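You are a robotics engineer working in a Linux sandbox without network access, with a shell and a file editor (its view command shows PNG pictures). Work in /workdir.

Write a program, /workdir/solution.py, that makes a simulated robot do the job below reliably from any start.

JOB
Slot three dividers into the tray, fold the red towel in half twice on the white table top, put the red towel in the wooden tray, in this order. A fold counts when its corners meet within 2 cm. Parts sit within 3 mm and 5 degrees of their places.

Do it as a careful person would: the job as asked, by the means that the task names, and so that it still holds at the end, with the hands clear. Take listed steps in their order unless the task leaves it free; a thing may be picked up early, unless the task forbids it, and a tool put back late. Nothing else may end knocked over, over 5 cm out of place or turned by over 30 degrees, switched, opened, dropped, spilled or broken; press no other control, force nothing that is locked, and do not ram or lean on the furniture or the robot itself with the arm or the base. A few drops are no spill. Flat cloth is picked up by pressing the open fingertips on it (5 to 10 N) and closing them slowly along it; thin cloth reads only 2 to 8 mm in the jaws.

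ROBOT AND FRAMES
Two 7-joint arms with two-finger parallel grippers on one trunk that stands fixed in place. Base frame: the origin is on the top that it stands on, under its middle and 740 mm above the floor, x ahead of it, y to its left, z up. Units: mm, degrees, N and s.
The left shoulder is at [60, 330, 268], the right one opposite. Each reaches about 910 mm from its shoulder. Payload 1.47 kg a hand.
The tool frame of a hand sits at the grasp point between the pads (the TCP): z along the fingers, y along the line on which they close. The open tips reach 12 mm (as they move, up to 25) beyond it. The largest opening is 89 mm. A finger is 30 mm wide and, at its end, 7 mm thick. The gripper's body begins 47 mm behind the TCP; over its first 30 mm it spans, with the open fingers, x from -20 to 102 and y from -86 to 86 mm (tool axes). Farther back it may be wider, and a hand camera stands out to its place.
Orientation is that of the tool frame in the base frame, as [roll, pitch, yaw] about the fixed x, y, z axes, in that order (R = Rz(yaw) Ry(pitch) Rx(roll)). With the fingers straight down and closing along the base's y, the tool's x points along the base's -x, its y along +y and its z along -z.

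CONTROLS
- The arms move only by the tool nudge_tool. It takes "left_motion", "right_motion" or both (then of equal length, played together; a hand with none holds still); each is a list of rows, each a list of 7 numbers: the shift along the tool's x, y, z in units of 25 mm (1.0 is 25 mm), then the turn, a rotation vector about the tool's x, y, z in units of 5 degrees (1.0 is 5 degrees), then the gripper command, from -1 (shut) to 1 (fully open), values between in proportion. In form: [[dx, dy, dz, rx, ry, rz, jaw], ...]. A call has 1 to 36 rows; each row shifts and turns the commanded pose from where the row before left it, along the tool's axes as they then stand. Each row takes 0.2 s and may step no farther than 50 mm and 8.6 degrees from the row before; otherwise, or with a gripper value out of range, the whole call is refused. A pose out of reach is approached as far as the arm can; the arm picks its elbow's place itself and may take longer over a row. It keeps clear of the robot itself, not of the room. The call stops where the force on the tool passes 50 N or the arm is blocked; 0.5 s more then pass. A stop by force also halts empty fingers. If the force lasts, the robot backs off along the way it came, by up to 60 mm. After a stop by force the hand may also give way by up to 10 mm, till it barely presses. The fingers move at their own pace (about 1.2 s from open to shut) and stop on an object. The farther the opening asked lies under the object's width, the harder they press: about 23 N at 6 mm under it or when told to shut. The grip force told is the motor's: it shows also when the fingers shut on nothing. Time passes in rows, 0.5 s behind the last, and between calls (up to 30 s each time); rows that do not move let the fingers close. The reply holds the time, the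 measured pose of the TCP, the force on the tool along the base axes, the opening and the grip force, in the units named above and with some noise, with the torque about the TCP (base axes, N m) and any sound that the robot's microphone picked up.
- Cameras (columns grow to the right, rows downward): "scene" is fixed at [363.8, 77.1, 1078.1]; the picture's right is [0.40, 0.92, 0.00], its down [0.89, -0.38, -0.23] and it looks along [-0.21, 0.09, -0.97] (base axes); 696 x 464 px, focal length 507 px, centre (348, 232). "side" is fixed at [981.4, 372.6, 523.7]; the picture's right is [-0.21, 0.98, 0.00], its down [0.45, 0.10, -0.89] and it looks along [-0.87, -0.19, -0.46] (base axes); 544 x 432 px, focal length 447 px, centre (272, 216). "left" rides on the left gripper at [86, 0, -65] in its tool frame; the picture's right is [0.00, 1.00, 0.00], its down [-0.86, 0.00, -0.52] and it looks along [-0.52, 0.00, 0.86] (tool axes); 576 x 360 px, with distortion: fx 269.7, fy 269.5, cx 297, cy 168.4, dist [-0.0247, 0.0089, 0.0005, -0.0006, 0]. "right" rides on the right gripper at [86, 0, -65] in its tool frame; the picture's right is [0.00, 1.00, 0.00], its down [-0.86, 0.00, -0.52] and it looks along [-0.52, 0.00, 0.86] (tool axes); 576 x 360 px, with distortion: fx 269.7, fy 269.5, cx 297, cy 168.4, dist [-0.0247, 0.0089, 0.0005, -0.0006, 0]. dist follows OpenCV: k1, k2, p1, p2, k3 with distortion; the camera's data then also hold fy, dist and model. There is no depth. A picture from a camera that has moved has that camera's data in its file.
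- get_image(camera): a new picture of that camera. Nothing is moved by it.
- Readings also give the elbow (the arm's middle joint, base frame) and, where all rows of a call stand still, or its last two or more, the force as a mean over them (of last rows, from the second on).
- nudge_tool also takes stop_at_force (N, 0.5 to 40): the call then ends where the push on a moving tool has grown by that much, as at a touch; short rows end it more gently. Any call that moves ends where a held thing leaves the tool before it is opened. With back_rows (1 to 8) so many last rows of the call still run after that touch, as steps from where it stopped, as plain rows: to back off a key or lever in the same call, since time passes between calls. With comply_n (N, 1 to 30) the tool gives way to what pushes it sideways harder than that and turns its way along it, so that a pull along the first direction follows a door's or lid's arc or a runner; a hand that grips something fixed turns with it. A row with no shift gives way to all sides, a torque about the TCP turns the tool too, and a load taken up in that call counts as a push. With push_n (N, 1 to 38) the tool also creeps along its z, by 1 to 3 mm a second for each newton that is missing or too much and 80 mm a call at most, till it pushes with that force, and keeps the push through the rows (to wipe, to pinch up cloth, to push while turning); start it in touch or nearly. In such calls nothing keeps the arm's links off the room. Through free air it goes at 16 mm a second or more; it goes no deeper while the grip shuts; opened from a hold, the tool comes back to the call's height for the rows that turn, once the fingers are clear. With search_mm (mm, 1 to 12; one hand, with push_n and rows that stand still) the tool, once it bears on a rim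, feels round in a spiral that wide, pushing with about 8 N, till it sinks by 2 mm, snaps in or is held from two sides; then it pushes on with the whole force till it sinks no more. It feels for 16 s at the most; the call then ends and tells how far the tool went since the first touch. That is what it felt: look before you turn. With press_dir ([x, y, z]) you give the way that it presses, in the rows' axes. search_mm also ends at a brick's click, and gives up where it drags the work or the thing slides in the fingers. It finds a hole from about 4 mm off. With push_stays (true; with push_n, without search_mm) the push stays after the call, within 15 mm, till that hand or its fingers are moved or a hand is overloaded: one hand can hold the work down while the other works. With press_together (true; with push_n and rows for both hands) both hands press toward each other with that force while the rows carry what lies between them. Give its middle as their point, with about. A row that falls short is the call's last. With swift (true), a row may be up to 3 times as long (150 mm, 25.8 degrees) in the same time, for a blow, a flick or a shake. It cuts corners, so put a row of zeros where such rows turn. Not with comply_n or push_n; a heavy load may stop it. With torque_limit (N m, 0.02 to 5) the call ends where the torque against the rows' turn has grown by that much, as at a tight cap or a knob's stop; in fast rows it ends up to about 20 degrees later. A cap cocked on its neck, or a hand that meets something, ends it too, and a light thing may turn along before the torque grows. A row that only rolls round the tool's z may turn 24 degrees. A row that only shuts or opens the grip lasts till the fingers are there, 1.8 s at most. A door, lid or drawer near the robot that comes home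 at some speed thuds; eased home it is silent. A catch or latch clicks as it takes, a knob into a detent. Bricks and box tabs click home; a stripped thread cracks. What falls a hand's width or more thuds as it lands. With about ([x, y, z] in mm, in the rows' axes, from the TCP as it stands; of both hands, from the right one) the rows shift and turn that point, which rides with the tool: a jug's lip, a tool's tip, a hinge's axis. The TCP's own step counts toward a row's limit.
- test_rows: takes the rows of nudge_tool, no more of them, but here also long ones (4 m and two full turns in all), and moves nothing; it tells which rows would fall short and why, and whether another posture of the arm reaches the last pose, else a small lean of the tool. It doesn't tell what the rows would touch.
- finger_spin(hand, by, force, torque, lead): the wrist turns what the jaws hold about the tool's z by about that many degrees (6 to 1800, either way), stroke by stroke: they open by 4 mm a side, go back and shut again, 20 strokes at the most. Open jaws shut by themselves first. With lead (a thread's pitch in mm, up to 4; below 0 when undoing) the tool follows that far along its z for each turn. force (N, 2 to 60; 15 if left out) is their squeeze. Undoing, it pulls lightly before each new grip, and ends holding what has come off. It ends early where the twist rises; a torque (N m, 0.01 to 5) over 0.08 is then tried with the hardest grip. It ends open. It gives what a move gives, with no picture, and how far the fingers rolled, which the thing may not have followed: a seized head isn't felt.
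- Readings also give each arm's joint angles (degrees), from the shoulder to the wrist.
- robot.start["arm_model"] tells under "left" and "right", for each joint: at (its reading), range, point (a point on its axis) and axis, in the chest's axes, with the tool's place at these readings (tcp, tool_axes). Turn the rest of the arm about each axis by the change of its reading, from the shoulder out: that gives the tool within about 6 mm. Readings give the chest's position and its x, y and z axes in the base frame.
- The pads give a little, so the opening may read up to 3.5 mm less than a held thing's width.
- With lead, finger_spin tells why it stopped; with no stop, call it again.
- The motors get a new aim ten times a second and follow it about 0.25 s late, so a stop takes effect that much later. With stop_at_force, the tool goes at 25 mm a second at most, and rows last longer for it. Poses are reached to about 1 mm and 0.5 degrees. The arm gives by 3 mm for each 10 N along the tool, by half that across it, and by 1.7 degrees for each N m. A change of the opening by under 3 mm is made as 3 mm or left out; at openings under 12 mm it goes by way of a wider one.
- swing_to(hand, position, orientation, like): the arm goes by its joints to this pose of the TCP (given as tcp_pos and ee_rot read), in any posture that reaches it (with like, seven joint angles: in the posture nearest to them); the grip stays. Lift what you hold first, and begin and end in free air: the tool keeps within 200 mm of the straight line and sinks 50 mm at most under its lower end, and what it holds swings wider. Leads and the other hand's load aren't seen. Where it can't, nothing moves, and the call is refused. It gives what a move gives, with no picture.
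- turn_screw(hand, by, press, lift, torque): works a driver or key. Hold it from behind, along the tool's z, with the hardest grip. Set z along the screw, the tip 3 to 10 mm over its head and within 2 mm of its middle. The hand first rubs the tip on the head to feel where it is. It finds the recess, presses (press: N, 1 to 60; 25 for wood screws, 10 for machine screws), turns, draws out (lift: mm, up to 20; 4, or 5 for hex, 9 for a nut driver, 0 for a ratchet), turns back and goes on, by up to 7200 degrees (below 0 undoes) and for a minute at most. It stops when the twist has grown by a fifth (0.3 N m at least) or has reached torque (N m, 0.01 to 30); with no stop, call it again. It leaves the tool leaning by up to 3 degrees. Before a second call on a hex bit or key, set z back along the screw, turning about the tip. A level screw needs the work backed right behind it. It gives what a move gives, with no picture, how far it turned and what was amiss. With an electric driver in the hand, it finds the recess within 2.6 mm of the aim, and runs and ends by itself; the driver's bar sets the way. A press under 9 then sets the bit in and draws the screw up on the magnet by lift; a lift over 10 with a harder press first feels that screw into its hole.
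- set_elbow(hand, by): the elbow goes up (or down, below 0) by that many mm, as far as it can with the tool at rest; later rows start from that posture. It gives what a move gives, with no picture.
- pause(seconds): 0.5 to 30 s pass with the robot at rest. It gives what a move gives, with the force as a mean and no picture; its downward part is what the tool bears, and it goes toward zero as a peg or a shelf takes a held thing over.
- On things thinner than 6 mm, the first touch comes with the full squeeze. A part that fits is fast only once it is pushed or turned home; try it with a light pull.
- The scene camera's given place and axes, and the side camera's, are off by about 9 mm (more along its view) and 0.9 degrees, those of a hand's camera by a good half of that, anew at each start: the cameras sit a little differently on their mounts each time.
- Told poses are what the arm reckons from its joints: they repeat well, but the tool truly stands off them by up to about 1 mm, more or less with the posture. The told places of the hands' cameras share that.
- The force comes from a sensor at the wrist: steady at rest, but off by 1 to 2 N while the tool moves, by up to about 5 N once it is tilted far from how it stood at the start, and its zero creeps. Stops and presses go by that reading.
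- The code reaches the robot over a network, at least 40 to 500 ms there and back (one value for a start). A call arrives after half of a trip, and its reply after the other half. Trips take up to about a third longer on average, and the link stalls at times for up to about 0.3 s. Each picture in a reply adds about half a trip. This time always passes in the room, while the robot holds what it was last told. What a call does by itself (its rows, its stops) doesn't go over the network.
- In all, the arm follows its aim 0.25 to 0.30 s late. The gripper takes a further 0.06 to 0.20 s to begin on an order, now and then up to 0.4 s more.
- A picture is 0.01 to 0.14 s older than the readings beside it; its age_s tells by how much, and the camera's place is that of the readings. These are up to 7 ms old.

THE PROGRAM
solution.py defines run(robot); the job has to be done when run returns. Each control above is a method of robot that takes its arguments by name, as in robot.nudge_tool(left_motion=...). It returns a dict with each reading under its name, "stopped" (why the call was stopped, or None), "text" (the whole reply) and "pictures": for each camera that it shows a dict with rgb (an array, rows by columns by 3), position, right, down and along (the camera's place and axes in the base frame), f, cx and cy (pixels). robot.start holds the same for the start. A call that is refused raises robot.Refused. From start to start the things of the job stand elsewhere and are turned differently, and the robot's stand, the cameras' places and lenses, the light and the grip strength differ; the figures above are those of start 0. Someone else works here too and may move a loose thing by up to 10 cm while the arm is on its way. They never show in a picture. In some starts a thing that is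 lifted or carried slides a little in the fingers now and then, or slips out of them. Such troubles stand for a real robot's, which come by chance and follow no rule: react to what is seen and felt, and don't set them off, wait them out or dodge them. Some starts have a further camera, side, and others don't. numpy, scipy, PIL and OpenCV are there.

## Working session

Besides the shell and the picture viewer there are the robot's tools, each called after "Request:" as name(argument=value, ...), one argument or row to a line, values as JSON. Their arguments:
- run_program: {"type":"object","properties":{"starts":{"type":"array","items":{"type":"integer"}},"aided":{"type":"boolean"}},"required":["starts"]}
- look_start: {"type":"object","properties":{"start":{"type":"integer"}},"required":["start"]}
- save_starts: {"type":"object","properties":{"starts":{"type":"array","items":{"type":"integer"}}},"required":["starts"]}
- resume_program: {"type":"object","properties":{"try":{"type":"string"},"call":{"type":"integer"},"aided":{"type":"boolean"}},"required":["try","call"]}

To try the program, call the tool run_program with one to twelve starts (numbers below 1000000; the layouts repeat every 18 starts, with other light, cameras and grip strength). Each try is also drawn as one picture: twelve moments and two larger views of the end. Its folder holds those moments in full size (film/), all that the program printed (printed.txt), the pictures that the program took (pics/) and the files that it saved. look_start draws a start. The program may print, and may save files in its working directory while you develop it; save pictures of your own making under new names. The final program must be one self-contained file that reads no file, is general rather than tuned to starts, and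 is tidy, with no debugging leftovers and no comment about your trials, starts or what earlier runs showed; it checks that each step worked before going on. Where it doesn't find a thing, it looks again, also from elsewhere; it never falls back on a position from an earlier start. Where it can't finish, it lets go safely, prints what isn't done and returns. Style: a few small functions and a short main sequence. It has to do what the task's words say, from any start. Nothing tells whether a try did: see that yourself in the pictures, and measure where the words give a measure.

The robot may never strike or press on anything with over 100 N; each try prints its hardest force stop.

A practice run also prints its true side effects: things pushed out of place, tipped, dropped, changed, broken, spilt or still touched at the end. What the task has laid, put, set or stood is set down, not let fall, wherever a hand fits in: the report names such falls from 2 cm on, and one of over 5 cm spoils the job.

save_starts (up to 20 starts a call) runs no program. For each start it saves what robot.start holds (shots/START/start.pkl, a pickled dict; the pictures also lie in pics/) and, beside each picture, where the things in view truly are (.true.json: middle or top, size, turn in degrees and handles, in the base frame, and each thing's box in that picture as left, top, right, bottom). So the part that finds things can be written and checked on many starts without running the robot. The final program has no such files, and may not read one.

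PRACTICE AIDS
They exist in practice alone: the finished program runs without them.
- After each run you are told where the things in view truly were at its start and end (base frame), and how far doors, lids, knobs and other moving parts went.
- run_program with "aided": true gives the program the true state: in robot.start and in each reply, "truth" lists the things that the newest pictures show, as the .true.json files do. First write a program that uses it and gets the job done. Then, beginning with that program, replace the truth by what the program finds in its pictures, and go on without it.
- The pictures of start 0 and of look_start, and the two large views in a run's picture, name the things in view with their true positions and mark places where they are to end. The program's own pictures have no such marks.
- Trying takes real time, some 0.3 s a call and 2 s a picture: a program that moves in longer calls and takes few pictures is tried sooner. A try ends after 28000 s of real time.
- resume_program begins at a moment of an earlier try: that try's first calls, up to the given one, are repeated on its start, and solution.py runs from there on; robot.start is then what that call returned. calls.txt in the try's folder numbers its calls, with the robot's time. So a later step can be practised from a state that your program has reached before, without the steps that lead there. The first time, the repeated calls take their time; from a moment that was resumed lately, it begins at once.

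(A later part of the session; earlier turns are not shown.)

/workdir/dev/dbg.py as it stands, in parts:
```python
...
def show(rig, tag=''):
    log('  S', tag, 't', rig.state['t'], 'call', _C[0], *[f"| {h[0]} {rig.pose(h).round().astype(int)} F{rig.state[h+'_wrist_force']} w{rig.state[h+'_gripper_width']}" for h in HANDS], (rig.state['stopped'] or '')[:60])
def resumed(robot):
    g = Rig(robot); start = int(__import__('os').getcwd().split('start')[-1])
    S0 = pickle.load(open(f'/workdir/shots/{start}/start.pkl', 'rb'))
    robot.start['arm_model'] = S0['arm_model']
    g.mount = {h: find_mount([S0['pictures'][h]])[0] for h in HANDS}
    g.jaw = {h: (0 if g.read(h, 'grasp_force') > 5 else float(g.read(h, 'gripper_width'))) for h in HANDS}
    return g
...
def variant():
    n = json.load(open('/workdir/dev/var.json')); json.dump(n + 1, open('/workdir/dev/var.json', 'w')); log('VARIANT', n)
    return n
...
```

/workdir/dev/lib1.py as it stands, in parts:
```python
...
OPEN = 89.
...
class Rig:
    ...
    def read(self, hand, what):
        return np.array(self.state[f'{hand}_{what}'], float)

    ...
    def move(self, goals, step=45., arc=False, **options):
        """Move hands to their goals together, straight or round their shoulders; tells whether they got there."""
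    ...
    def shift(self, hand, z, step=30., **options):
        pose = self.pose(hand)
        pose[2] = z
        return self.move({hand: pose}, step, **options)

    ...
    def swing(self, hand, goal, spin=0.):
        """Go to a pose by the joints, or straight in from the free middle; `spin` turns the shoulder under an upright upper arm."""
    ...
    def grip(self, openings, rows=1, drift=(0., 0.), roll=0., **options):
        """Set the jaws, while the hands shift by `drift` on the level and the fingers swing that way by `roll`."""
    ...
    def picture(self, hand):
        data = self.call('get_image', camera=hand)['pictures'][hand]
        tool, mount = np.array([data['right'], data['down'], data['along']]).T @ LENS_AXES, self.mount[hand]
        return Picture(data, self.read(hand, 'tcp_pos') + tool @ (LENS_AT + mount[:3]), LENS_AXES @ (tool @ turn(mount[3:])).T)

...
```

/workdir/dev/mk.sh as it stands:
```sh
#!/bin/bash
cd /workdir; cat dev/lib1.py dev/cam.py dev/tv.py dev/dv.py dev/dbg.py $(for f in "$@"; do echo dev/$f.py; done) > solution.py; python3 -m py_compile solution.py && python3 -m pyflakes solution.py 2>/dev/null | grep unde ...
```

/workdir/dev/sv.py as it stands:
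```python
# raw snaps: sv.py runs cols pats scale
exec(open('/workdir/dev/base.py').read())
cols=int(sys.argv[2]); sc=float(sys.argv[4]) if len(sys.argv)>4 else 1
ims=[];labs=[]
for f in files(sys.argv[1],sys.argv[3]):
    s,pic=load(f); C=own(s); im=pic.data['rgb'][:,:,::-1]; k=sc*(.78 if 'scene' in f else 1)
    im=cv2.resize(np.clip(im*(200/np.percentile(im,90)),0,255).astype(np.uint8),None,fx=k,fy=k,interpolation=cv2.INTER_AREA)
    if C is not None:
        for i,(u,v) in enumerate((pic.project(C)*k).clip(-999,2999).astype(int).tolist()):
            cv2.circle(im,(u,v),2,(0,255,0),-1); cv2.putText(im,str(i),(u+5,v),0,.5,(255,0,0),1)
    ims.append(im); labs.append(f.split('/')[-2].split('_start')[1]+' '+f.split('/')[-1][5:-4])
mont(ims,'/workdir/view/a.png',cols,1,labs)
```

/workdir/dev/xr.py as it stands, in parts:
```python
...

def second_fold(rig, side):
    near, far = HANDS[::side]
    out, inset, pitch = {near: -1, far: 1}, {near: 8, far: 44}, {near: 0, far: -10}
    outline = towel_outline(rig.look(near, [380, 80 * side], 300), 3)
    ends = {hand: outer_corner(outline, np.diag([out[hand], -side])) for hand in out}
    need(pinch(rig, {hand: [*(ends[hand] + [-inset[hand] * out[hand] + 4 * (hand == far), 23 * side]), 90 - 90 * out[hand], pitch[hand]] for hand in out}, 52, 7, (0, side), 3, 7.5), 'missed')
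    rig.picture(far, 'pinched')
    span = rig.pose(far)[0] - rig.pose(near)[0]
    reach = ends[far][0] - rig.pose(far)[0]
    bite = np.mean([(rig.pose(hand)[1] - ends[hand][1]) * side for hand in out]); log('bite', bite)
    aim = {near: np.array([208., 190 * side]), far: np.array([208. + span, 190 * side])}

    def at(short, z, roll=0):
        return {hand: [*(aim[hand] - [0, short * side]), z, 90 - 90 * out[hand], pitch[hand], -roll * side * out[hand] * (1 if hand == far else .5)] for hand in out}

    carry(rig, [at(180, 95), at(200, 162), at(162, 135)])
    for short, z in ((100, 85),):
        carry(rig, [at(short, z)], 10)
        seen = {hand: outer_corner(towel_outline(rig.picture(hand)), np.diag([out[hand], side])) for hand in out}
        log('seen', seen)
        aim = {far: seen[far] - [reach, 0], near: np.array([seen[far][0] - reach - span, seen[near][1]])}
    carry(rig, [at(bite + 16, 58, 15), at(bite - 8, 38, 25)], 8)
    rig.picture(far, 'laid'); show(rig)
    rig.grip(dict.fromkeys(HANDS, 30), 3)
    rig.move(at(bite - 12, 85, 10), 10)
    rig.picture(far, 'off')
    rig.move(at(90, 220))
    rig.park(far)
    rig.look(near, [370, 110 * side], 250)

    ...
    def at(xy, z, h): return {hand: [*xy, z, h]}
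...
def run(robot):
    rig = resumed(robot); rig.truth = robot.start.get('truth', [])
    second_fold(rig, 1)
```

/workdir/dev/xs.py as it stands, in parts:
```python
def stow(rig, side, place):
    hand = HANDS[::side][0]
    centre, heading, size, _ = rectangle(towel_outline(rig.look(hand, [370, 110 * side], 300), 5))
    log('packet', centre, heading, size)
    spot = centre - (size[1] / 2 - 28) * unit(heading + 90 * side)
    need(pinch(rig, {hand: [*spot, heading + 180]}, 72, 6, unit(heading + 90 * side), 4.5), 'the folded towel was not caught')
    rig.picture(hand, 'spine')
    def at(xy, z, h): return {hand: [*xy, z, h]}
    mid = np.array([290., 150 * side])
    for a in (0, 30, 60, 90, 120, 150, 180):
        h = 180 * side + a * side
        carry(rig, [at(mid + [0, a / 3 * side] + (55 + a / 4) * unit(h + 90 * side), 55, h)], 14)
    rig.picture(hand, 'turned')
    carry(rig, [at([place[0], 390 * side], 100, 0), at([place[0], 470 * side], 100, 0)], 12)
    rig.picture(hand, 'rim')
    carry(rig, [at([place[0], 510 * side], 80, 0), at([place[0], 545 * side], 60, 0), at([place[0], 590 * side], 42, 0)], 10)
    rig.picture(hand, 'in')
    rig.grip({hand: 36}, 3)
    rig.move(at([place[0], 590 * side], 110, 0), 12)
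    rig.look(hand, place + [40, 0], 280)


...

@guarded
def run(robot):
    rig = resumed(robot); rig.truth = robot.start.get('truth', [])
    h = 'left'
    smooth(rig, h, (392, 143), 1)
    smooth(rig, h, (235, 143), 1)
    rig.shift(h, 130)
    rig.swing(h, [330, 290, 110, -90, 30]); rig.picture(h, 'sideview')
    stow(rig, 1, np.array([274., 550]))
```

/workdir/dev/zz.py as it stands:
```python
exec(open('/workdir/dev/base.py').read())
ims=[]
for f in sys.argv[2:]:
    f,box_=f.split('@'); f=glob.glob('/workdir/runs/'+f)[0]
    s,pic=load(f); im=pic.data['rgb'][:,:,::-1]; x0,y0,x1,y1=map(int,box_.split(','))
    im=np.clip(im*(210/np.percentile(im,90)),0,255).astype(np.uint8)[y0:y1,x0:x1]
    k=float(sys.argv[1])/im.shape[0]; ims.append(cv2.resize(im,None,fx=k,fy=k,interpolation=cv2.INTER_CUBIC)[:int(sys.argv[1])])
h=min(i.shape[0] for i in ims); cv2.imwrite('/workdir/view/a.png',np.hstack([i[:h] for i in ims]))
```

View /workdir/view/a.png

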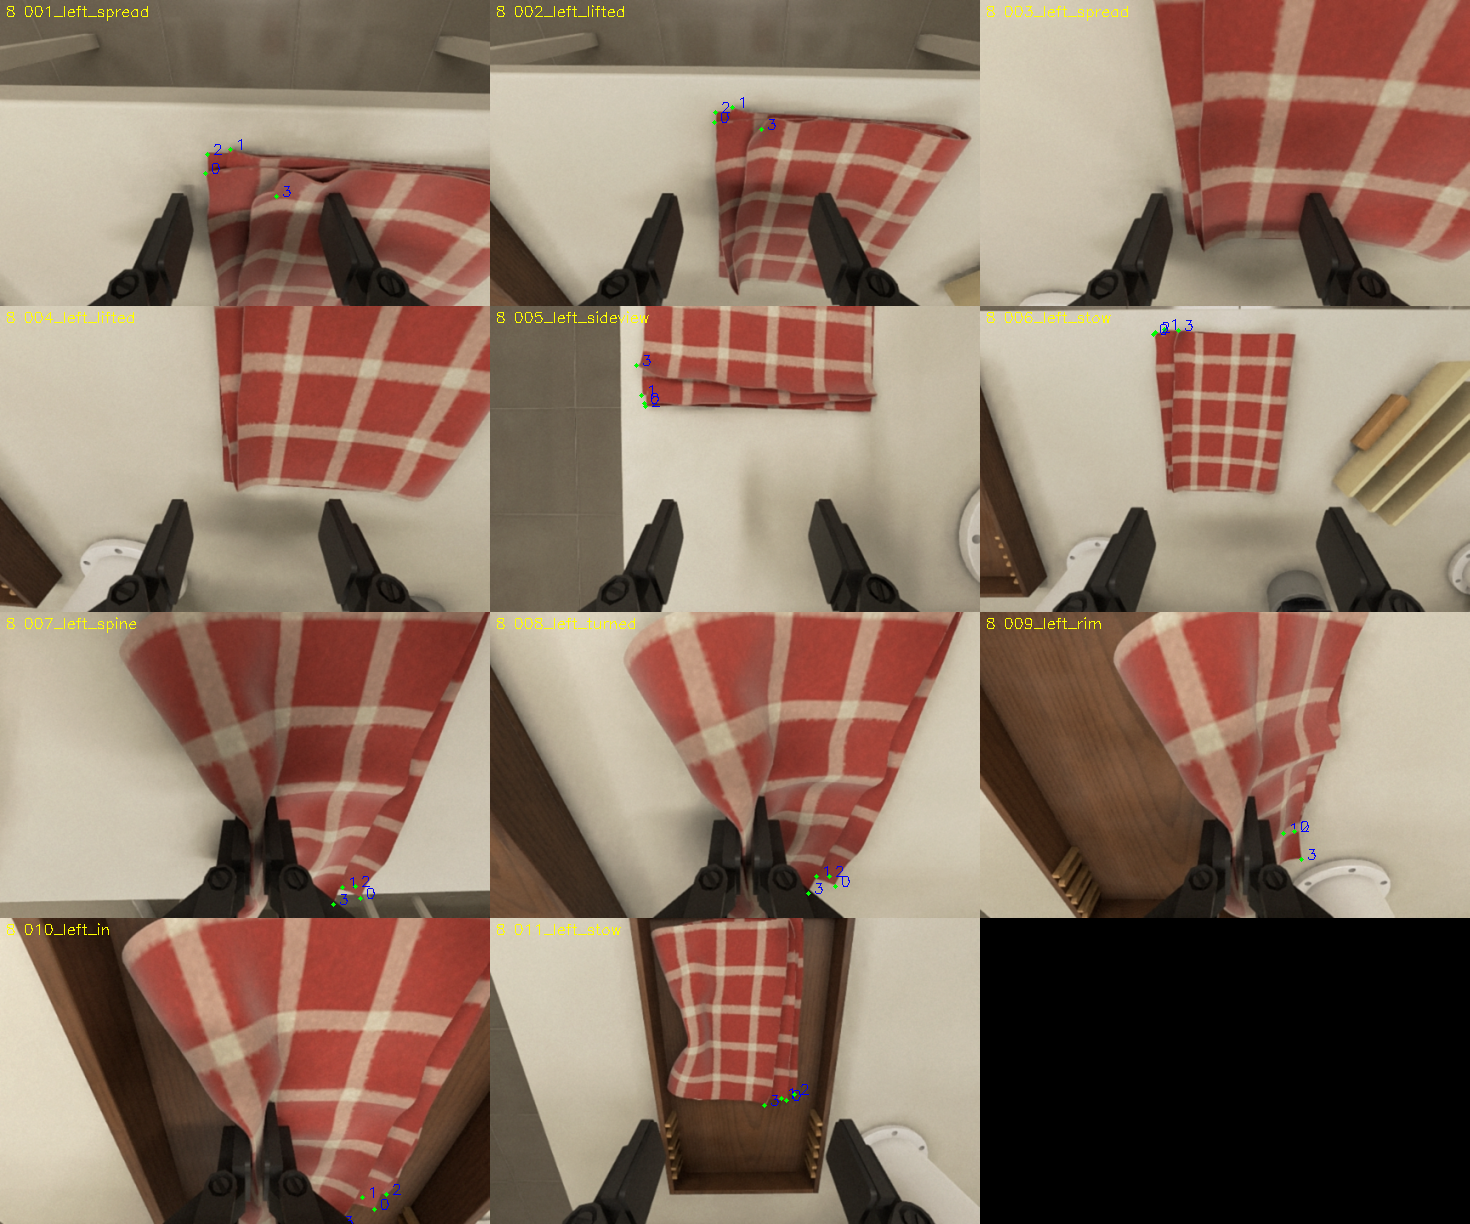

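```bash
cd /workdir && python3 - <<'E'
s=open('dev/xr.py').read()
s=s.replace("def second_fold(rig, side):","def second_fold(rig, side, gather):")
s=s.replace("23 * side]), 90 - 90 * out[hand], pitch[hand]] for hand in out}, 52, 7, (0, side), 3, 7.5)","(gather / 2 - 4) * side]), 90 - 90 * out[hand], pitch[hand]] for hand in out}, gather + 8, 7, (0, side), 150 / (gather + 8), 7.5)")
s=s.replace("at(180, 95), at(200, 162), at(162, 135)","at(180, 105), at(200, 172), at(162, 145)")
s=s.replace("    second_fold(rig, 1)","    second_fold(rig, 1, (30, 22)[variant() % 2])")
open('dev/xr.py','w').write(s)
E
echo 0 > dev/var.json; dev/mk.sh tow xr
```

```text
(no output)
```

Request:
resume_program(
  try="040_start8",
  call=169,
  aided=true,
)

```text
start 8: the program ran to its end; ended at 365 s after 30 calls; force stops 0; side effects: none; picture: runs/079_start8/film.png
truly, at the start (base frame, mm): tray divider middle [262.0, -159.0, 30.0], turned 145.0 degrees; tray divider middle [284.0, -126.0, 30.0], turned 145.0 degrees; tray divider middle [307.0, -93.0, 30.0], turned 145.0 degrees; red towel middle [210.0, 162.0, 20.0], its own corners [[270.0, 258.0, 1.0], [165.0, 260.0, 3.0], [83.0, 53.0, 1.0], [297.0, 104.0, 1.0]], 28% lying open; white table top top [100.0, 200.0, 0.0], turned 90.0 degrees; wooden tray top [274.0, 550.0, 6.0], turned 90.0 degrees; wooden tray middle [222.0, 550.0, 20.0], turned 90.0 degrees; slotted block middle [284.0, -126.0, 11.0], turned 145.0 degrees
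truly, at the end (base frame, mm): tray divider middle [262.0, -159.0, 30.0], turned 145.0 degrees; tray divider middle [284.0, -126.0, 30.0], turned 145.0 degrees; tray divider middle [307.0, -93.0, 30.0], turned 145.0 degrees; red towel middle [299.0, 136.0, 5.0], its own corners [[403.0, 213.0, 18.0], [411.0, 204.0, 1.0], [409.0, 212.0, 1.0], [400.0, 187.0, 10.0]], 26% lying open; white table top top [100.0, 200.0, 0.0], turned 90.0 degrees; wooden tray top [274.0, 550.0, 6.0], turned 90.0 degrees; slotted block middle [284.0, -126.0, 11.0], turned 145.0 degrees
```

```bash
cd /workdir; cut -c1-170 runs/079_start8/log.txt; python3 dev/sv.py '079*' 3 'right,007' 0.85 2>&1 | tail -3
```

```text
VARIANT 0
  T #1 secondfold t 317.4 call 3 ([[415, -11, 2], [416, 312, 1], [414, 321, 1], [415, -6, 1]], 0.51, 9.0, 'spread', 332)
  S closed t 333.5 call 10 | l [ 213   18   27 -180    0    2] F[0.9, -0.8, 7.1] w2.8 | r [374  19  28   1  -9  -1] F[-1.7, -1.5, 8.8] w2.8 
  S pinched t 334.8 call 11 | l [211  21  44 180   0   0] F[0.9, 0.2, 0.0] w2.8 | r [373  18  43   0 -11   0] F[-0.7, 0.2, -0.1] w2.8 
  T #2 pinched t 334.8 call 12 ([[412, 9, 22], [416, 307, 1], [414, 316, 1], [409, 19, 20]], 0.48, 36.0, 'spread', 307)
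bite 28.0493916731344
  T #3 secondfold t 342.6 call 17 ([[409, 82, 64], [408, 202, 1], [406, 211, 1], [406, 91, 61]], 0.29, 75.0, 'spread', 143)
  T #4 secondfold t 342.6 call 18 ([[409, 81, 64], [408, 202, 1], [406, 211, 1], [406, 91, 61]], 0.29, 75.0, 'spread', 144)
seen {'left': array([190., 210.]), 'right': array([404.9, 211.8])}
SHORT 348.6 left hand out of reach, approached as far as the arm can: row 4 (row 4: the arm would meet the robot's body; short by 8.0 mm and 1.0 degrees)
  T #5 laid t 348.6 call 21 ([[403, 177, 23], [410, 202, 1], [409, 211, 1], [401, 183, 15]], 0.26, 32.0, 'spread', 40)
  S  t 348.6 call 21 | l [202 184  43 180   0  11] F[0.3, 0.1, -0.6] w2.8 | r [364 192  38   0 -10 -25] F[-0.8, 0.4, 0.5] w2.8 
  T #6 off t 352.3 call 24 ([[403, 213, 18], [411, 204, 1], [409, 212, 1], [400, 187, 10]], 0.26, 27.0, 'spread', 28)
  T #7 secondfold t 364.3 call 30 ([[403, 213, 18], [411, 204, 1], [409, 212, 1], [400, 187, 10]], 0.26, 27.0, 'spread', 28)
```

View /workdir/view/a.png

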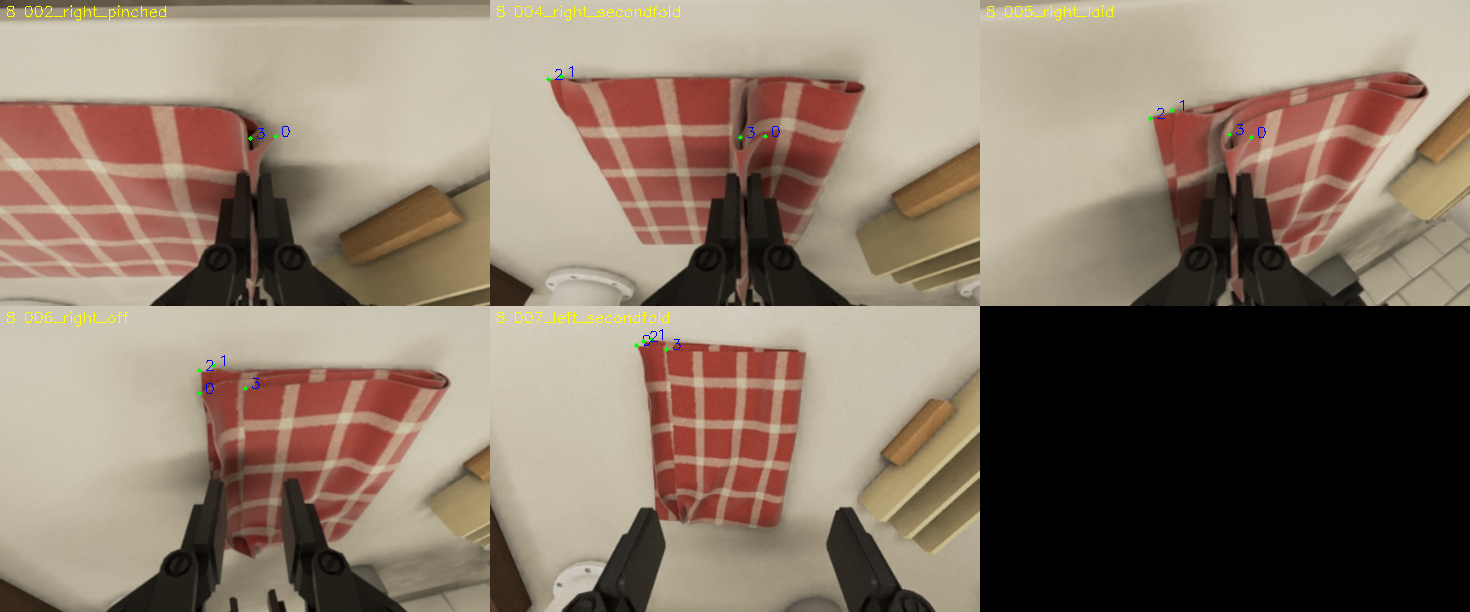

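```bash
cd /workdir && for d in runs/04[1-9]_* runs/05[0-3]_* runs/059_* runs/06[0-5]_*; do echo "== $d"; grep -E '^  T|pinched|closed' $d/log.txt 2>/dev/null | grep -E -A4 'fourfold|four' | cut -c1-135 | head -6; done 2>/dev/null | head -130
```

```text
== runs/041_start8
== runs/042_start8
== runs/043_start8
== runs/044_start8
== runs/045_start8
== runs/046_start8
== runs/047_start8
== runs/048_start8
== runs/049_start8
== runs/050_start8
== runs/051_start8
== runs/052_start8
== runs/053_start11
== runs/053_start12
== runs/053_start17
== runs/053_start3
== runs/059_start8
  T #3 fourfold t 353.8 call 17 ([[406, 187, 51], [404, 196, 57], [401, 194, 32], [397, 196, 53]], 0.07, 211.0, 'spread', 25)
  T #4 fold2 t 372.3 call 26 ([[410, 148, 1], [410, 166, 1], [403, 188, 1], [408, 154, 4]], 0.28, 17.0, 'spread', 40)
  T #5 squareup t 378.0 call 29 ([[410, 148, 1], [410, 166, 1], [403, 188, 1], [408, 154, 4]], 0.28, 17.0, 'spread', 40)
  T #6 squareup t 393.1 call 39 ([[407, 172, 1], [403, 194, 1], [395, 211, 1], [405, 178, 4]], 0.29, 16.0, 'spread', 40)
  T #7 squareup t 408.4 call 49 ([[405, 193, 1], [399, 216, 1], [389, 230, 1], [402, 198, 3]], 0.29, 16.0, 'spread', 40)
== runs/060_start8
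== runs/061_start8
== runs/062_start8
== runs/063_start8
  T #1 fourfold t 361.0 call 19 ([[400, 142, 74], [396, 241, 83], [400, 235, 71], [392, 147, 75]], 0.17, 203.0, 'spread', 99)
  T #2 laid t 368.7 call 23 ([[420, 60, 1], [401, 161, 8], [413, 154, 1], [417, 66, 14]], 0.26, 48.0, 'spread', 103)
  T #3 run t 385.1 call 31 ([[420, 60, 1], [400, 165, 5], [414, 154, 1], [417, 64, 15]], 0.27, 45.0, 'spread', 106)
== runs/064_start8
== runs/065_start8
```

```bash
cd /workdir && for d in runs/04[1-9]_* runs/05[0-2]_* runs/059_* runs/06[0-9]_* runs/07[235]_*; do echo "== $d"; grep -E '^  T' $d/log.txt 2>/dev/null | sed -E 's/ t [0-9.]+ call [0-9]+//; s/^  T //; s/, 0\.[0-9]+,/ top/' | awk '{k=$0; sub(/^#[0-9]+ [a-z0-9]+/,"",k); if(k!=p) print; p=k}' | cut -c1-110 | sed -n '2,5p'; done 2>/dev/null | head -130
```

```text
== runs/041_start8
#2 pinched ([[418, 30, 2], [415, 278, 1], [410, 295, 1], [416, 27, 1]] top 49.0)
#5 up ([[416, 147, 36], [406, 157, 42], [411, 153, 15], [411, 153, 35]] top 195.0)
#6 up ([[415, 182, 6], [408, 207, 12], [411, 185, 1], [413, 185, 5]] top 166.0)
#7 laid ([[414, 149, 1], [410, 187, 9], [410, 173, 1], [413, 166, 1]] top 51.0)
== runs/042_start8
#2 pinched ([[415, 26, 2], [429, 262, 2], [427, 277, 1], [415, 28, 1]] top 48.0)
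#3 up ([[415, 145, 68], [422, 152, 86], [421, 153, 63], [407, 152, 69]] top 229.0)
#4 up ([[473, 47, 51], [483, 40, 71], [480, 41, 46], [478, 53, 51]] top 212.0)
#7 mid ([[457, 51, 40], [466, 42, 59], [466, 45, 34], [464, 57, 40]] top 206.0)
== runs/043_start8
#2 pinched ([[420, 25, 2], [418, 269, 1], [416, 278, 1], [421, 30, 1]] top 35.0)
#3 up ([[420, 148, 51], [412, 149, 72], [407, 147, 48], [418, 157, 54]] top 215.0)
#4 up ([[421, 175, 47], [414, 174, 68], [409, 173, 44], [419, 184, 51]] top 212.0)
#5 laid ([[434, 121, 1], [425, 135, 8], [415, 150, 7], [423, 139, 5]] top 50.0)
== runs/044_start8
#2 pinched ([[413, 24, 2], [411, 282, 1], [406, 301, 1], [413, 28, 1]] top 45.0)
#3 up ([[413, 154, 55], [405, 158, 58], [389, 155, 23], [408, 161, 55]] top 215.0)
#4 up ([[413, 176, 51], [405, 180, 55], [388, 178, 20], [408, 183, 51]] top 211.0)
#5 laid ([[422, 114, 1], [407, 128, 1], [398, 164, 1], [418, 123, 7]] top 46.0)
== runs/045_start8
#2 pinched ([[423, -5, 2], [419, 306, 1], [416, 319, 1], [421, -2, 1]] top 27.0)
#3 up ([[421, 132, 30], [403, 176, 27], [395, 276, 2], [357, 37, 1]] top 156.0)
#4 up ([[420, 206, 49], [407, 226, 53], [379, 288, 2], [252, 87, 1]] top 181.0)
#5 laid ([[431, 110, 1], [408, 148, 1], [337, 247, 1], [253, 62, 1]] top 42.0)
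== runs/046_start8
#2 pinched ([[415, 26, 2], [431, 262, 2], [429, 277, 1], [416, 28, 1]] top 51.0)
#3 up ([[416, 146, 56], [420, 157, 77], [424, 150, 55], [412, 153, 58]] top 217.0)
#4 up ([[421, 202, 48], [427, 211, 67], [428, 210, 46], [416, 209, 50]] top 208.0)
#5 laid ([[427, 119, 1], [435, 124, 6], [435, 140, 5], [426, 129, 3]] top 49.0)
== runs/047_start8
#3 jogged ([[428, 111, 1], [431, 101, 6], [437, 117, 4], [426, 119, 4]] top 23.0)
== runs/048_start8
#2 pinched ([[426, 112, 1], [431, 102, 6], [435, 119, 5], [423, 121, 5]] top 48.0)
#3 up ([[394, 109, 68], [384, 120, 111], [390, 121, 87], [391, 131, 62]] top 251.0)
#4 hang ([[395, 112, 68], [385, 121, 111], [391, 122, 87], [391, 133, 62]] top 251.0)
#5 hang ([[325, 189, 65], [317, 179, 107], [314, 183, 84], [304, 182, 59]] top 250.0)
== runs/049_start8
#2 pinched ([[429, 93, 1], [432, 83, 6], [439, 99, 6], [427, 101, 5]] top 50.0)
#3 up ([[400, 135, 120], [401, 147, 136], [409, 150, 111], [398, 140, 125]] top 267.0)
#4 hang ([[399, 136, 120], [401, 148, 136], [409, 152, 111], [398, 142, 125]] top 267.0)
#5 hang ([[301, 196, 120], [296, 194, 133], [291, 202, 109], [297, 189, 124]] top 267.0)
== runs/050_start8
#2 pinched ([[415, 25, 2], [401, 276, 3], [405, 286, 1], [416, 29, 1]] top 50.0)
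#4 up ([[404, 123, 73], [364, 175, 74], [391, 152, 62], [406, 146, 75]] top 238.0)
#5 hang ([[404, 122, 73], [363, 173, 74], [390, 150, 62], [405, 144, 75]] top 238.0)
#6 up ([[404, 121, 73], [363, 173, 74], [390, 150, 62], [405, 144, 75]] top 238.0)
== runs/051_start8
#2 pinched ([[441, 53, 3], [429, 268, 3], [431, 279, 1], [439, 52, 1]] top 49.0)
#4 up ([[436, 143, 95], [406, 170, 79], [410, 169, 60], [414, 171, 84]] top 236.0)
#5 hang ([[436, 143, 95], [406, 170, 78], [410, 169, 60], [414, 171, 84]] top 235.0)
#6 up ([[436, 142, 95], [406, 169, 78], [410, 168, 60], [414, 171, 84]] top 235.0)
== runs/052_start8
#2 z2 ([[425, 121, 1], [426, 118, 6], [434, 127, 4], [423, 128, 4]] top 22.0)
#3 z0 ([[423, 143, 1], [423, 141, 6], [431, 151, 4], [420, 151, 5]] top 21.0)
#4 1.5 ([[419, 165, 1], [421, 168, 6], [427, 173, 3], [415, 172, 4]] top 21.0)
#5 5 ([[418, 186, 1], [421, 198, 1], [425, 195, 6], [414, 193, 5]] top 20.0)
== runs/059_start8
#3 fourfold ([[406, 187, 51], [404, 196, 57], [401, 194, 32], [397, 196, 53]] top 211.0, 'spread', 25)
#4 fold2 ([[410, 148, 1], [410, 166, 1], [403, 188, 1], [408, 154, 4]] top 17.0, 'spread', 40)
#6 squareup ([[407, 172, 1], [403, 194, 1], [395, 211, 1], [405, 178, 4]] top 16.0, 'spread', 40)
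#7 squareup ([[405, 193, 1], [399, 216, 1], [389, 230, 1], [402, 198, 3]] top 16.0, 'spread', 40)
== runs/060_start8
== runs/061_start8
== runs/062_start8
== runs/063_start8
#2 laid ([[420, 60, 1], [401, 161, 8], [413, 154, 1], [417, 66, 14]] top 48.0, 'spread', 103)
#3 run ([[420, 60, 1], [400, 165, 5], [414, 154, 1], [417, 64, 15]] top 45.0, 'spread', 106)
== runs/064_start8
== runs/065_start8
== runs/066_start8
#3 hang ([[411, -5, 304], [419, -18, 27], [418, -17, 2], [411, -4, 299]] top 328.0, 'spread', 302)
#4 hang ([[411, -5, 304], [418, -17, 26], [417, -16, 2], [411, -5, 299]] top 328.0, 'spread', 302)
#5 up ([[411, 174, 138], [428, 33, 12], [418, 7, 1], [411, 175, 133]] top 161.0, 'spread', 216)
#7 short ([[412, 104, 51], [428, 33, 12], [418, 8, 1], [412, 105, 46]] top 76.0, 'spread', 108)
== runs/067_start8
#2 pinched ([[409, -3, 19], [415, 286, 1], [413, 296, 1], [403, 6, 22]] top 45.0, 'spread', 299)
#4 hang ([[406, -24, 334], [400, -21, 85], [376, -9, 38], [399, -17, 337]] top 359.0, 'spread', 299)
#5 up ([[406, 189, 141], [421, 132, 12], [369, 57, 1], [399, 197, 144]] top 167.0, 'spread', 202)
#6 up ([[406, 189, 141], [421, 132, 12], [369, 57, 1], [399, 197, 145]] top 167.0, 'spread', 203)
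== runs/068_start8
#2 pinched ([[426, 127, 1], [426, 121, 38], [431, 129, 35], [423, 129, 13]] top 43.0, 'spread', 37)
#3 hang ([[345, 324, 33], [307, 340, 304], [402, 265, 10], [373, 264, 1]] top 312.0, 'spread', 319)
#4 touch ([[273, 425, 3], [247, 525, 199], [345, 366, 11], [317, 358, 1]] top 209.0, 'spread', 268)
#6 laid ([[286, 427, 5], [378, 622, 36], [347, 356, 11], [318, 353, 1]] top 73.0, 'spread', 277)
== runs/069_start8
#2 slid ([[414, -13, 146], [429, 189, 1], [427, 200, 1], [412, -8, 141]] top 172.0, 'spread', 257)
#4 short ([[414, 101, 58], [429, 189, 1], [427, 200, 1], [412, 104, 51]] top 83.0, 'spread', 114)
#6 laid ([[414, 150, 18], [429, 189, 1], [427, 200, 1], [412, 149, 12]] top 41.0, 'spread', 54)
#8 open ([[406, 153, 34], [429, 189, 1], [427, 200, 1], [411, 148, 19]] top 34.0, 'spread', 61)
== runs/072_start8
#2 pinched ([[411, 22, 19], [413, 309, 1], [411, 318, 1], [411, 28, 11]] top 38.0, 'spread', 296)
#3 secondfold ([[402, 18, 122], [403, 169, 1], [403, 178, 1], [347, -14, 11]] top 137.0, 'spread', 200)
#5 secondfold ([[397, 85, 56], [403, 169, 1], [403, 178, 1], [333, 2, 13]] top 79.0, 'spread', 189)
#7 laid ([[391, 126, 12], [404, 169, 1], [403, 178, 1], [339, 49, 21]] top 38.0, 'spread', 145)
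== runs/073_start8
#2 high ([[415, 52, 57], [414, 257, 59], [409, 258, 54], [417, 7, 1]] top 73.0, 'spread', 256)
#4 flat ([[425, -18, 1], [412, 286, 1], [427, 273, 1], [414, -48, 1]] top 19.0, 'spread', 334)
#5 high ([[430, -5, 57], [414, 248, 39], [428, 244, 48], [417, -7, 51]] top 72.0, 'spread', 255)
#6 high ([[430, -5, 57], [414, 248, 39], [428, 244, 47], [417, -7, 51]] top 72.0, 'spread', 255)
== runs/075_start8
#2 pinched ([[415, -7, 2], [360, 280, 17], [367, 282, 1], [416, -3, 1]] top 46.0, 'spread', 292)
#3 top ([[415, -8, 2], [350, 188, 98], [354, 183, 76], [416, -3, 1]] top 125.0, 'spread', 227)
#4 top ([[415, -8, 2], [350, 188, 97], [354, 183, 76], [416, -3, 1]] top 125.0, 'spread', 227)
#5 down ([[415, -8, 2], [350, 109, 53], [350, 111, 35], [416, -3, 1]] top 73.0, 'spread', 143)
```

```bash
cd /workdir && python3 - <<'E'
s=open('dev/xr.py').read()
stow=s[s.index('def stow('):s.index('@guarded')]
open('dev/xs.py','w').write(stow+'''
@guarded
def run(robot):
    rig = resumed(robot); rig.truth = robot.start.get('truth', [])
    h = 'left'
    rig.jaw[h] = 0
    rig.swing(h, [410, 140, 100, 0]); rig.grip({h: 0})
    for x, tip, y0 in ((410, 13, 142), (410, 9, 150), (410, 6.5, 160), (370, 6.5, 160)):
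        rig.move({h: [x, y0, 70, 0]}, 25)
        rig.move({h: [x, y0, 25.5 + tip, 0]}, 14)
        rig.move({h: [x, 190, 25.5 + tip, 0]}, 6); rig.picture(h, 'mid'); show(rig)
        rig.move({h: [x, 245, 25.5 + tip, 0]}, 6)
        rig.move({h: [x, 245, 70, 0]}, 14); rig.picture(h, 'lifted')
    rig.grip({h: OPEN})
    rig.shift(h, 130)
    rig.swing(h, [330, 290, 110, -90, 30]); rig.picture(h, 'sideview')
''')
E
dev/mk.sh tow xs
```

```text
(no output)
```

Request:
resume_program(
  try="076_start8",
  call=207,
  aided=true,
)

```text
start 8: the program ran to its end; ended at 428 s after 34 calls; force stops 0; side effects: none; picture: runs/080_start8/film.png
truly, at the start (base frame, mm): tray divider middle [262.0, -159.0, 30.0], turned 145.0 degrees; tray divider middle [284.0, -126.0, 30.0], turned 145.0 degrees; tray divider middle [307.0, -93.0, 30.0], turned 145.0 degrees; red towel middle [210.0, 162.0, 20.0], its own corners [[270.0, 258.0, 1.0], [165.0, 260.0, 3.0], [83.0, 53.0, 1.0], [297.0, 104.0, 1.0]], 28% lying open; white table top top [100.0, 200.0, 0.0], turned 90.0 degrees; wooden tray top [274.0, 550.0, 6.0], turned 90.0 degrees; wooden tray middle [222.0, 550.0, 20.0], turned 90.0 degrees; slotted block middle [284.0, -126.0, 11.0], turned 145.0 degrees
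truly, at the end (base frame, mm): tray divider middle [262.0, -159.0, 30.0], turned 145.0 degrees; tray divider middle [284.0, -126.0, 30.0], turned 145.0 degrees; tray divider middle [307.0, -93.0, 30.0], turned 145.0 degrees; red towel middle [331.0, 158.0, 5.0], its own corners [[419.0, 252.0, 11.0], [426.0, 244.0, 1.0], [421.0, 253.0, 1.0], [424.0, 235.0, 22.0]], 26% lying open; white table top top [100.0, 200.0, 0.0], turned 90.0 degrees; wooden tray top [274.0, 550.0, 6.0], turned 90.0 degrees; wooden tray middle [222.0, 550.0, 20.0], turned 90.0 degrees; slotted block middle [284.0, -126.0, 11.0], turned 145.0 degrees
```

```bash
cd /workdir; cut -c1-130 runs/080_start8/log.txt; python3 dev/sv.py '080*' 3 'left' 0.85 2>&1 | tail -3
```

```text
  T #1 mid t 390.2 call 6 ([[419, 204, 15], [425, 195, 1], [422, 207, 1], [421, 185, 13]], 0.26, 22.0, 'spread', 25)
  S  t 390.2 call 6 | l [411 189  38   0   0   0] F[0.4, 0.6, 0.4] w0.0 | r [ 320 -480  400    0   10    0] F[-0.2, -0.1, 0.6] w29
  T #2 lifted t 394.3 call 9 ([[419, 203, 17], [425, 195, 1], [422, 207, 1], [419, 171, 24]], 0.26, 24.0, 'spread', 42)
  T #3 mid t 399.2 call 13 ([[420, 206, 12], [425, 196, 1], [422, 207, 1], [422, 186, 9]], 0.26, 22.0, 'spread', 22)
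  S  t 399.2 call 13 | l [410 191  35   0   0   0] F[0.3, 0.1, -0.2] w0.0 | r [ 320 -480  400    0   10    0] F[-0.3, -0.1, 0.6] w
  T #4 lifted t 403.4 call 16 ([[420, 204, 16], [425, 196, 1], [422, 207, 1], [420, 174, 23]], 0.26, 23.0, 'spread', 39)
  T #5 mid t 408.0 call 20 ([[420, 206, 9], [426, 197, 1], [423, 207, 1], [423, 187, 6]], 0.26, 22.0, 'spread', 20)
  S  t 408.0 call 20 | l [409 190  32   0   0   0] F[0.5, 0.3, -0.1] w0.0 | r [ 320 -480  400    0   10    0] F[-0.3, -0.1, 0.5] w
  T #6 lifted t 412.1 call 23 ([[420, 205, 13], [426, 196, 1], [422, 207, 1], [421, 176, 22]], 0.26, 22.0, 'spread', 37)
  T #7 mid t 416.9 call 27 ([[420, 207, 10], [426, 197, 1], [423, 207, 1], [419, 188, 22]], 0.26, 22.0, 'spread', 28)
  S  t 416.9 call 27 | l [369 191  32   0   0   0] F[0.5, 0.3, -0.1] w0.0 | r [ 320 -480  400    0   10    0] F[-0.5, -0.1, 0.6] w
  T #8 lifted t 421.1 call 30 ([[419, 252, 11], [426, 244, 1], [421, 253, 1], [424, 235, 22]], 0.26, 24.0, 'spread', 27)
  T #9 sideview t 428.2 call 34 ([[419, 252, 11], [426, 244, 1], [421, 253, 1], [424, 235, 22]], 0.26, 24.0, 'spread', 27)
```

View /workdir/view/a.png

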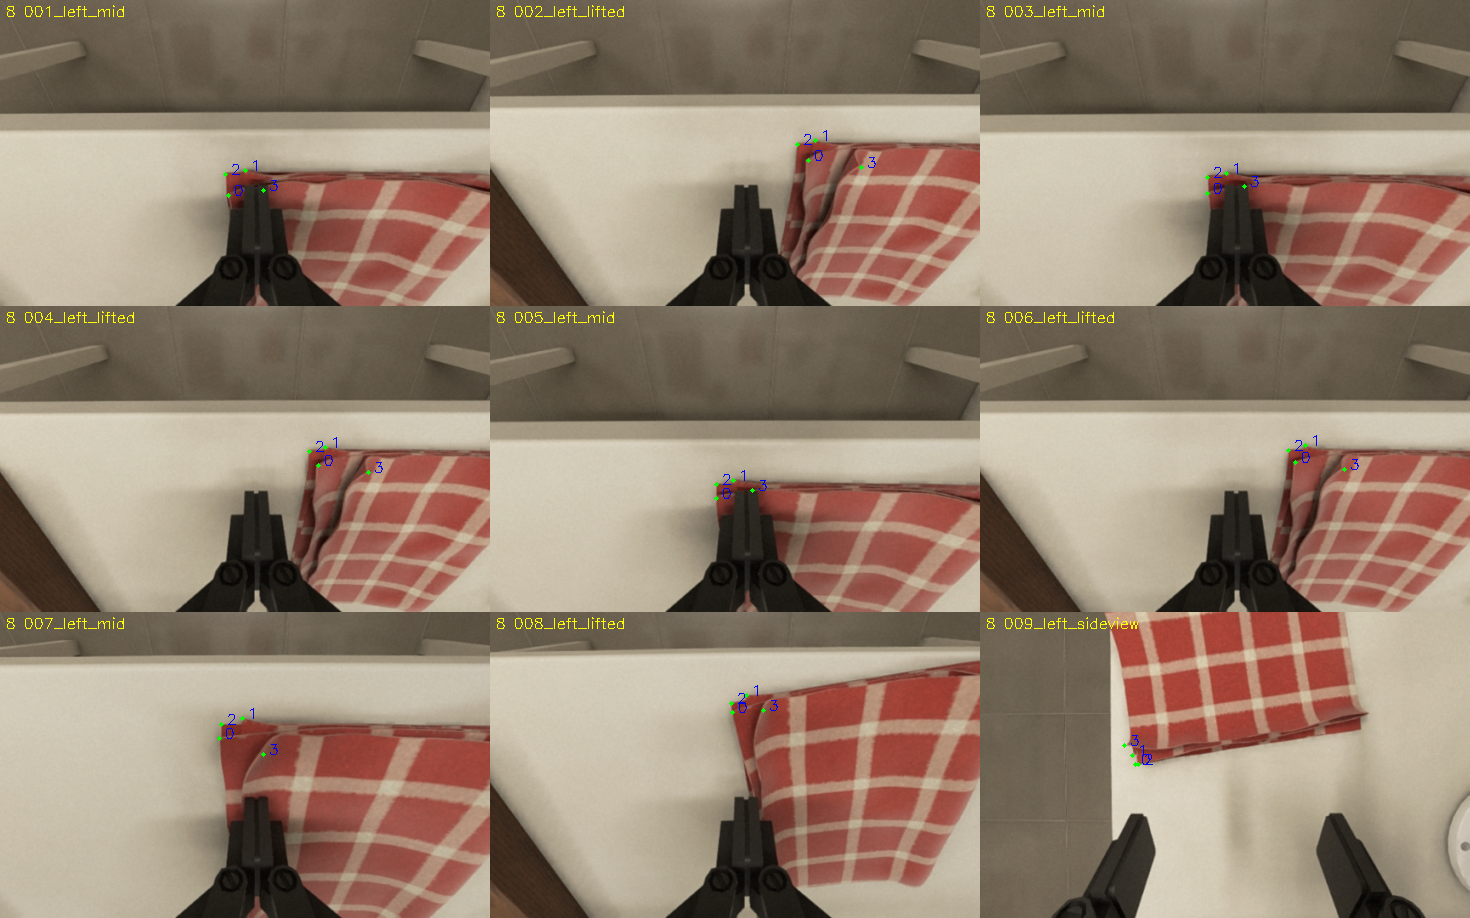

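```bash
cd /workdir && for r in 041 042 043 044 046 059; do echo "== $r"; grep -E '^  S|^rect|^packet' runs/${r}_start8/log.txt | head -3 | cut -c1-190; done; tail -n 32 runs/046_start8/solution.py | cut -c1-220; ls runs/046_start8/snap* runs/043_start8/snap*
```

```text
== 041
rect 308.8362121582031 154.2002410888672 214.76068115234375 328.9901123046875 0.20399318635463715
  S over t 321.0 call 3 | l [222 154 120 180   0   0] F[1.0, 0.4, 0.3] w88.8 | r [ 320 -480  400    0   10    0] F[-0.1, 0.2, 0.3] w59.6 
  S over t 325.3 call 5 | l [ 222  154  120 -180    0    0] F[0.8, 0.4, 0.2] w88.8 | r [396 154 120   0   0   0] F[-0.3, 0.1, 0.2] w59.6 
== 042
rect 308.87322998046875 154.8930206298828 213.8545684814453 328.9952697753906 0.3902011811733246
  S over t 321.0 call 3 | l [222 155 120 180   0   0] F[1.0, 0.1, 0.2] w88.8 | r [ 320 -480  400    0   10    0] F[-0.2, 0.4, 0.3] w59.6 
  S over t 326.2 call 5 | l [222 155 120 180   0   0] F[0.9, 0.1, 0.2] w88.8 | r [398 154 120   0   0   0] F[-0.5, 0.1, 0.4] w59.6 
== 043
rect 309.0 154.5 214.0 329.0 0.0
  S over t 321.0 call 3 | l [220 155 120 180   0   0] F[0.8, 0.4, 0.3] w88.8 | r [ 320 -480  400    0   10    0] F[-0.2, 0.0, 0.4] w59.6 
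  S over t 325.3 call 5 | l [220 155 120 180   0   0] F[0.8, 0.4, 0.0] w88.8 | r [399 154 120   0   0   0] F[-0.6, -0.2, 0.5] w59.6 
== 044
rect 309.13201904296875 153.9594268798828 214.2008056640625 329.0071105957031 0.3607470989227295
  S over t 321.0 call 3 | l [220 154 120 180   0   0] F[0.9, 0.1, 0.4] w88.8 | r [ 320 -480  400    0   10    0] F[-0.2, -0.1, 0.4] w59.6 
  S over t 325.4 call 5 | l [220 154 120 180   0   0] F[1.0, 0.1, 0.1] w88.8 | r [399 154 120   0   0   0] F[-0.5, -0.1, 0.1] w59.6 
== 046
rect 309.0012512207031 154.49838256835938 213.99838256835938 328.9999694824219 0.001065906137228012
  S over t 320.9 call 3 | l [ 214  155  120 -180    0    0] F[0.8, 0.4, 0.1] w88.8 | r [ 320 -480  400    0   10    0] F[-0.1, 0.1, 0.4] w59.6 
  S over t 326.1 call 5 | l [ 214  154  120 -180    0    0] F[0.8, 0.3, 0.0] w88.8 | r [411 153 120   0   0   0] F[-0.7, 0.4, 0.1] w59.6 
== 059
rect [310.1 153.6] 0.15728753805160522 [211.7 321.7] 0.9899374506453192
  S pinched t 346.1 call 13 | l [ 215  154   46 -180    0    0] F[0.7, -0.1, 0.0] w3.6 | r [408 152  43   0   0   0] F[-0.2, 0.2, 0.0] w3.9 
  S touch 29.6 t 385.6 call 33 | l [377 137  30   0   0   0] F[0.1, 0.1, 1.8] w0.0 | r [ 320 -480  400    0   10    0] F[-0.4, -0.2, 0.6] w40.0 stopped in row 10 (left hand): the force on th
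    rig.move(at(45), step=25)
    rig.move(at(8), step=4, stop_at_force=4); show(rig, 'touch')
    shut = {hand: 0 for hand in poses}
    rig.grip({hand: span for hand in poses}, 4, push_n=force); show(rig, 'pressed')
    if rig.grip(shut, 14, push_n=force):
        rig.grip(shut, 3, push_n=force)
    rig.move(at(45), step=8); show(rig, 'pinched')

@guarded
def run(robot):
    rig = resumed(robot); side = (1 if START % 18 in (0, 3, 8, 9, 10, 13, 17) else -1)
    near, far = HANDS[::side]
    pic = rig.look(near, [380, 150 * side], 380, 0, 5)
    o = towel_outline(pic); (cx, cy), (w, h), a = cv2.minAreaRect(o.astype(np.float32)); log('rect', cx, cy, w, h, a)
    x0, x1 = o[:, 0].min(), o[:, 0].max(); y = (o[:, 1].min() + o[:, 1].max()) / 2; log(x0, x1, y)
    x0, x1 = cx - 107, cx + 107
    v = variant()
    span, force, inset, edge = [(89, 16, 18, 0), (68, 10, 18, 0), (56, 8, 12, 1), (89, 6, 6, 0)][v]
    H = (-90 * side, 90 * side) if edge else (180, 0)
    pinch2(rig, {near: [x0 + max(inset, 12), cy, H[0]], far: [x1 - inset, cy, H[1]]}, span, force); truth(rig, 'pinched')
    a, b = rig.pose(near)[0], rig.pose(far)[0]
    if edge: a, b = a + 20, b - 20
    def at(y, z, roll=0, dx=10):
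        if edge: return {near: [a + dx, y, z, H[0], -roll, 0], far: [b + dx, y, z, H[1], roll, 0]}
        return {near: [a + dx, y, z, 180, 0, -roll * side], far: [b + dx, y, z, 0, 0, roll * side]}
    rig.move(at(cy, 210, 0, 0), step=12); show(rig, 'up'); truth(rig, 'up')
    rig.move(at(230 * side, 200), step=12); rig.call('pause', seconds=2.); show(rig, 'up'); truth(rig, 'up')
    glide(rig, [at(75 * side, 115, 10), at(10 * side, 42, 25)], 10); show(rig, 'laid'); truth(rig, 'laid')
    rig.picture(far, 'laid')
    rig.grip({h: 40 for h in HANDS}, 4)
    rig.move(at(-5 * side, 110, 25), step=12); rig.move(at(10 * side, 200), step=25)
    rig.park(far); rig.grip({near: OPEN}); rig.look(near, [400, 110 * side], 240)
runs/043_start8/snap_001_left_run.pkl
runs/043_start8/snap_002_scene_pinched.pkl
runs/043_start8/snap_003_scene_up.pkl
runs/043_start8/snap_004_scene_up.pkl
runs/043_start8/snap_005_scene_laid.pkl
runs/043_start8/snap_006_right_laid.pkl
runs/043_start8/snap_007_left_run.pkl
runs/046_start8/snap_001_left_run.pkl
runs/046_start8/snap_002_scene_pinched.pkl
runs/046_start8/snap_003_scene_up.pkl
runs/046_start8/snap_004_scene_up.pkl
runs/046_start8/snap_005_scene_laid.pkl
runs/046_start8/snap_006_right_laid.pkl
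runs/046_start8/snap_007_left_run.pkl
```

```bash
cd /workdir && for r in 041 042 043 044 046; do echo "== $r"; grep -E '^  S (pinched|pressed|up)' runs/${r}_start8/log.txt | head -3 | cut -c1-150; done; python3 dev/zz.py 420 '043_start8/snap_006*@100,20,500,260' '046_start8/snap_006*@100,20,500,260'; cp view/a.png view/b.png;  python3 dev/zz.py 520 '043_start8/snap_007*@120,20,460,330' '046_start8/snap_007*@120,20,460,330'
```

```text
== 041
  S pressed t 331.9 call 8 | l [223 153  14 180   0   0] F[0.0, 1.2, 7.7] w89.6 | r [399 156  15   0   0   0] F[-2.3, -0.7, 9.8] w89.3 
  S pinched t 345.0 call 10 | l [ 220  155   42 -180    0    0] F[0.4, 0.4, 0.0] w5.6 | r [397 153  40   0   0   0] F[-0.3, -0.1, 0.0] w3.9 
  S up t 348.7 call 14 | l [ 221  154  190 -180    0    0] F[1.2, 0.4, 0.0] w5.6 | r [398 154 189   0   0   0] F[-0.5, 0.3, -0.1] w3.9 
== 042
  S pressed t 332.6 call 8 | l [ 223  153   14 -180    0    0] F[-0.8, 1.0, 8.8] w89.3 | r [399 157  15   0   0   0] F[-1.8, -1.3, 9.9] w89.3 
  S pinched t 342.3 call 10 | l [220 157  41 180   0   0] F[1.3, 0.2, -0.5] w4.5 | r [398 154  39   0   0   0] F[-1.2, 0.2, 0.2] w4.8 
  S up t 346.3 call 12 | l [219 150 220 180   0   0] F[3.2, 0.2, -0.2] w4.5 | r [397 150 220   0   0   0] F[-2.1, 0.1, 0.2] w4.8 
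== 043
  S pressed t 331.9 call 8 | l [222 152  12 180   0   0] F[0.3, 0.5, 11.5] w90.7 | r [400 158  14   0   0   0] F[-0.8, -0.3, 12.1] w90.7 
  S pinched t 401.2 call 10 | l [ 218  156   32 -180    0    0] F[0.8, 0.3, -0.1] w9.5 | r [397 153  29   0   0   0] F[-0.5, 0.0, 1.6] w12.3 stopped i
  S up t 405.2 call 12 | l [218 155 210 180   0   0] F[1.7, 0.3, 0.0] w8.7 | r [397 154 210   0   0   0] F[-0.8, 0.1, -0.2] w12.3 
== 044
  S pressed t 331.5 call 8 | l [ 221  153   20 -180    0    0] F[-1.6, 1.2, 10.2] w69.7 | r [399 156  22   0   0   0] F[-2.0, -0.7, 9.1] w69.2 
  S pinched t 343.8 call 10 | l [ 218  156   41 -180    0    0] F[2.0, 0.3, -0.5] w5.3 | r [396 153  39   0   0   0] F[-2.0, 0.2, 0.2] w4.8 
  S up t 347.6 call 12 | l [219 154 210 180   0   0] F[4.5, 0.4, -0.1] w5.3 | r [397 154 211   0   0   0] F[-3.8, 0.0, -0.6] w4.8 
== 046
  S pressed t 332.4 call 8 | l [215 154  14 180   0   0] F[-0.3, 0.9, 7.0] w89.3 | r [410 156  16   0   0   0] F[-0.8, -0.2, 5.6] w88.8 
  S pinched t 340.6 call 10 | l [ 213  157   43 -180    1    0] F[0.6, 0.3, -0.4] w3.6 | r [410 153  42   0   0   0] F[-0.9, 0.6, 0.0] w4.8 
  S up t 344.4 call 12 | l [ 212  154  210 -180    0    0] F[1.6, 0.0, -0.1] w3.6 | r [409 155 210   0   0   0] F[-0.9, -0.1, 0.0] w4.8 
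```

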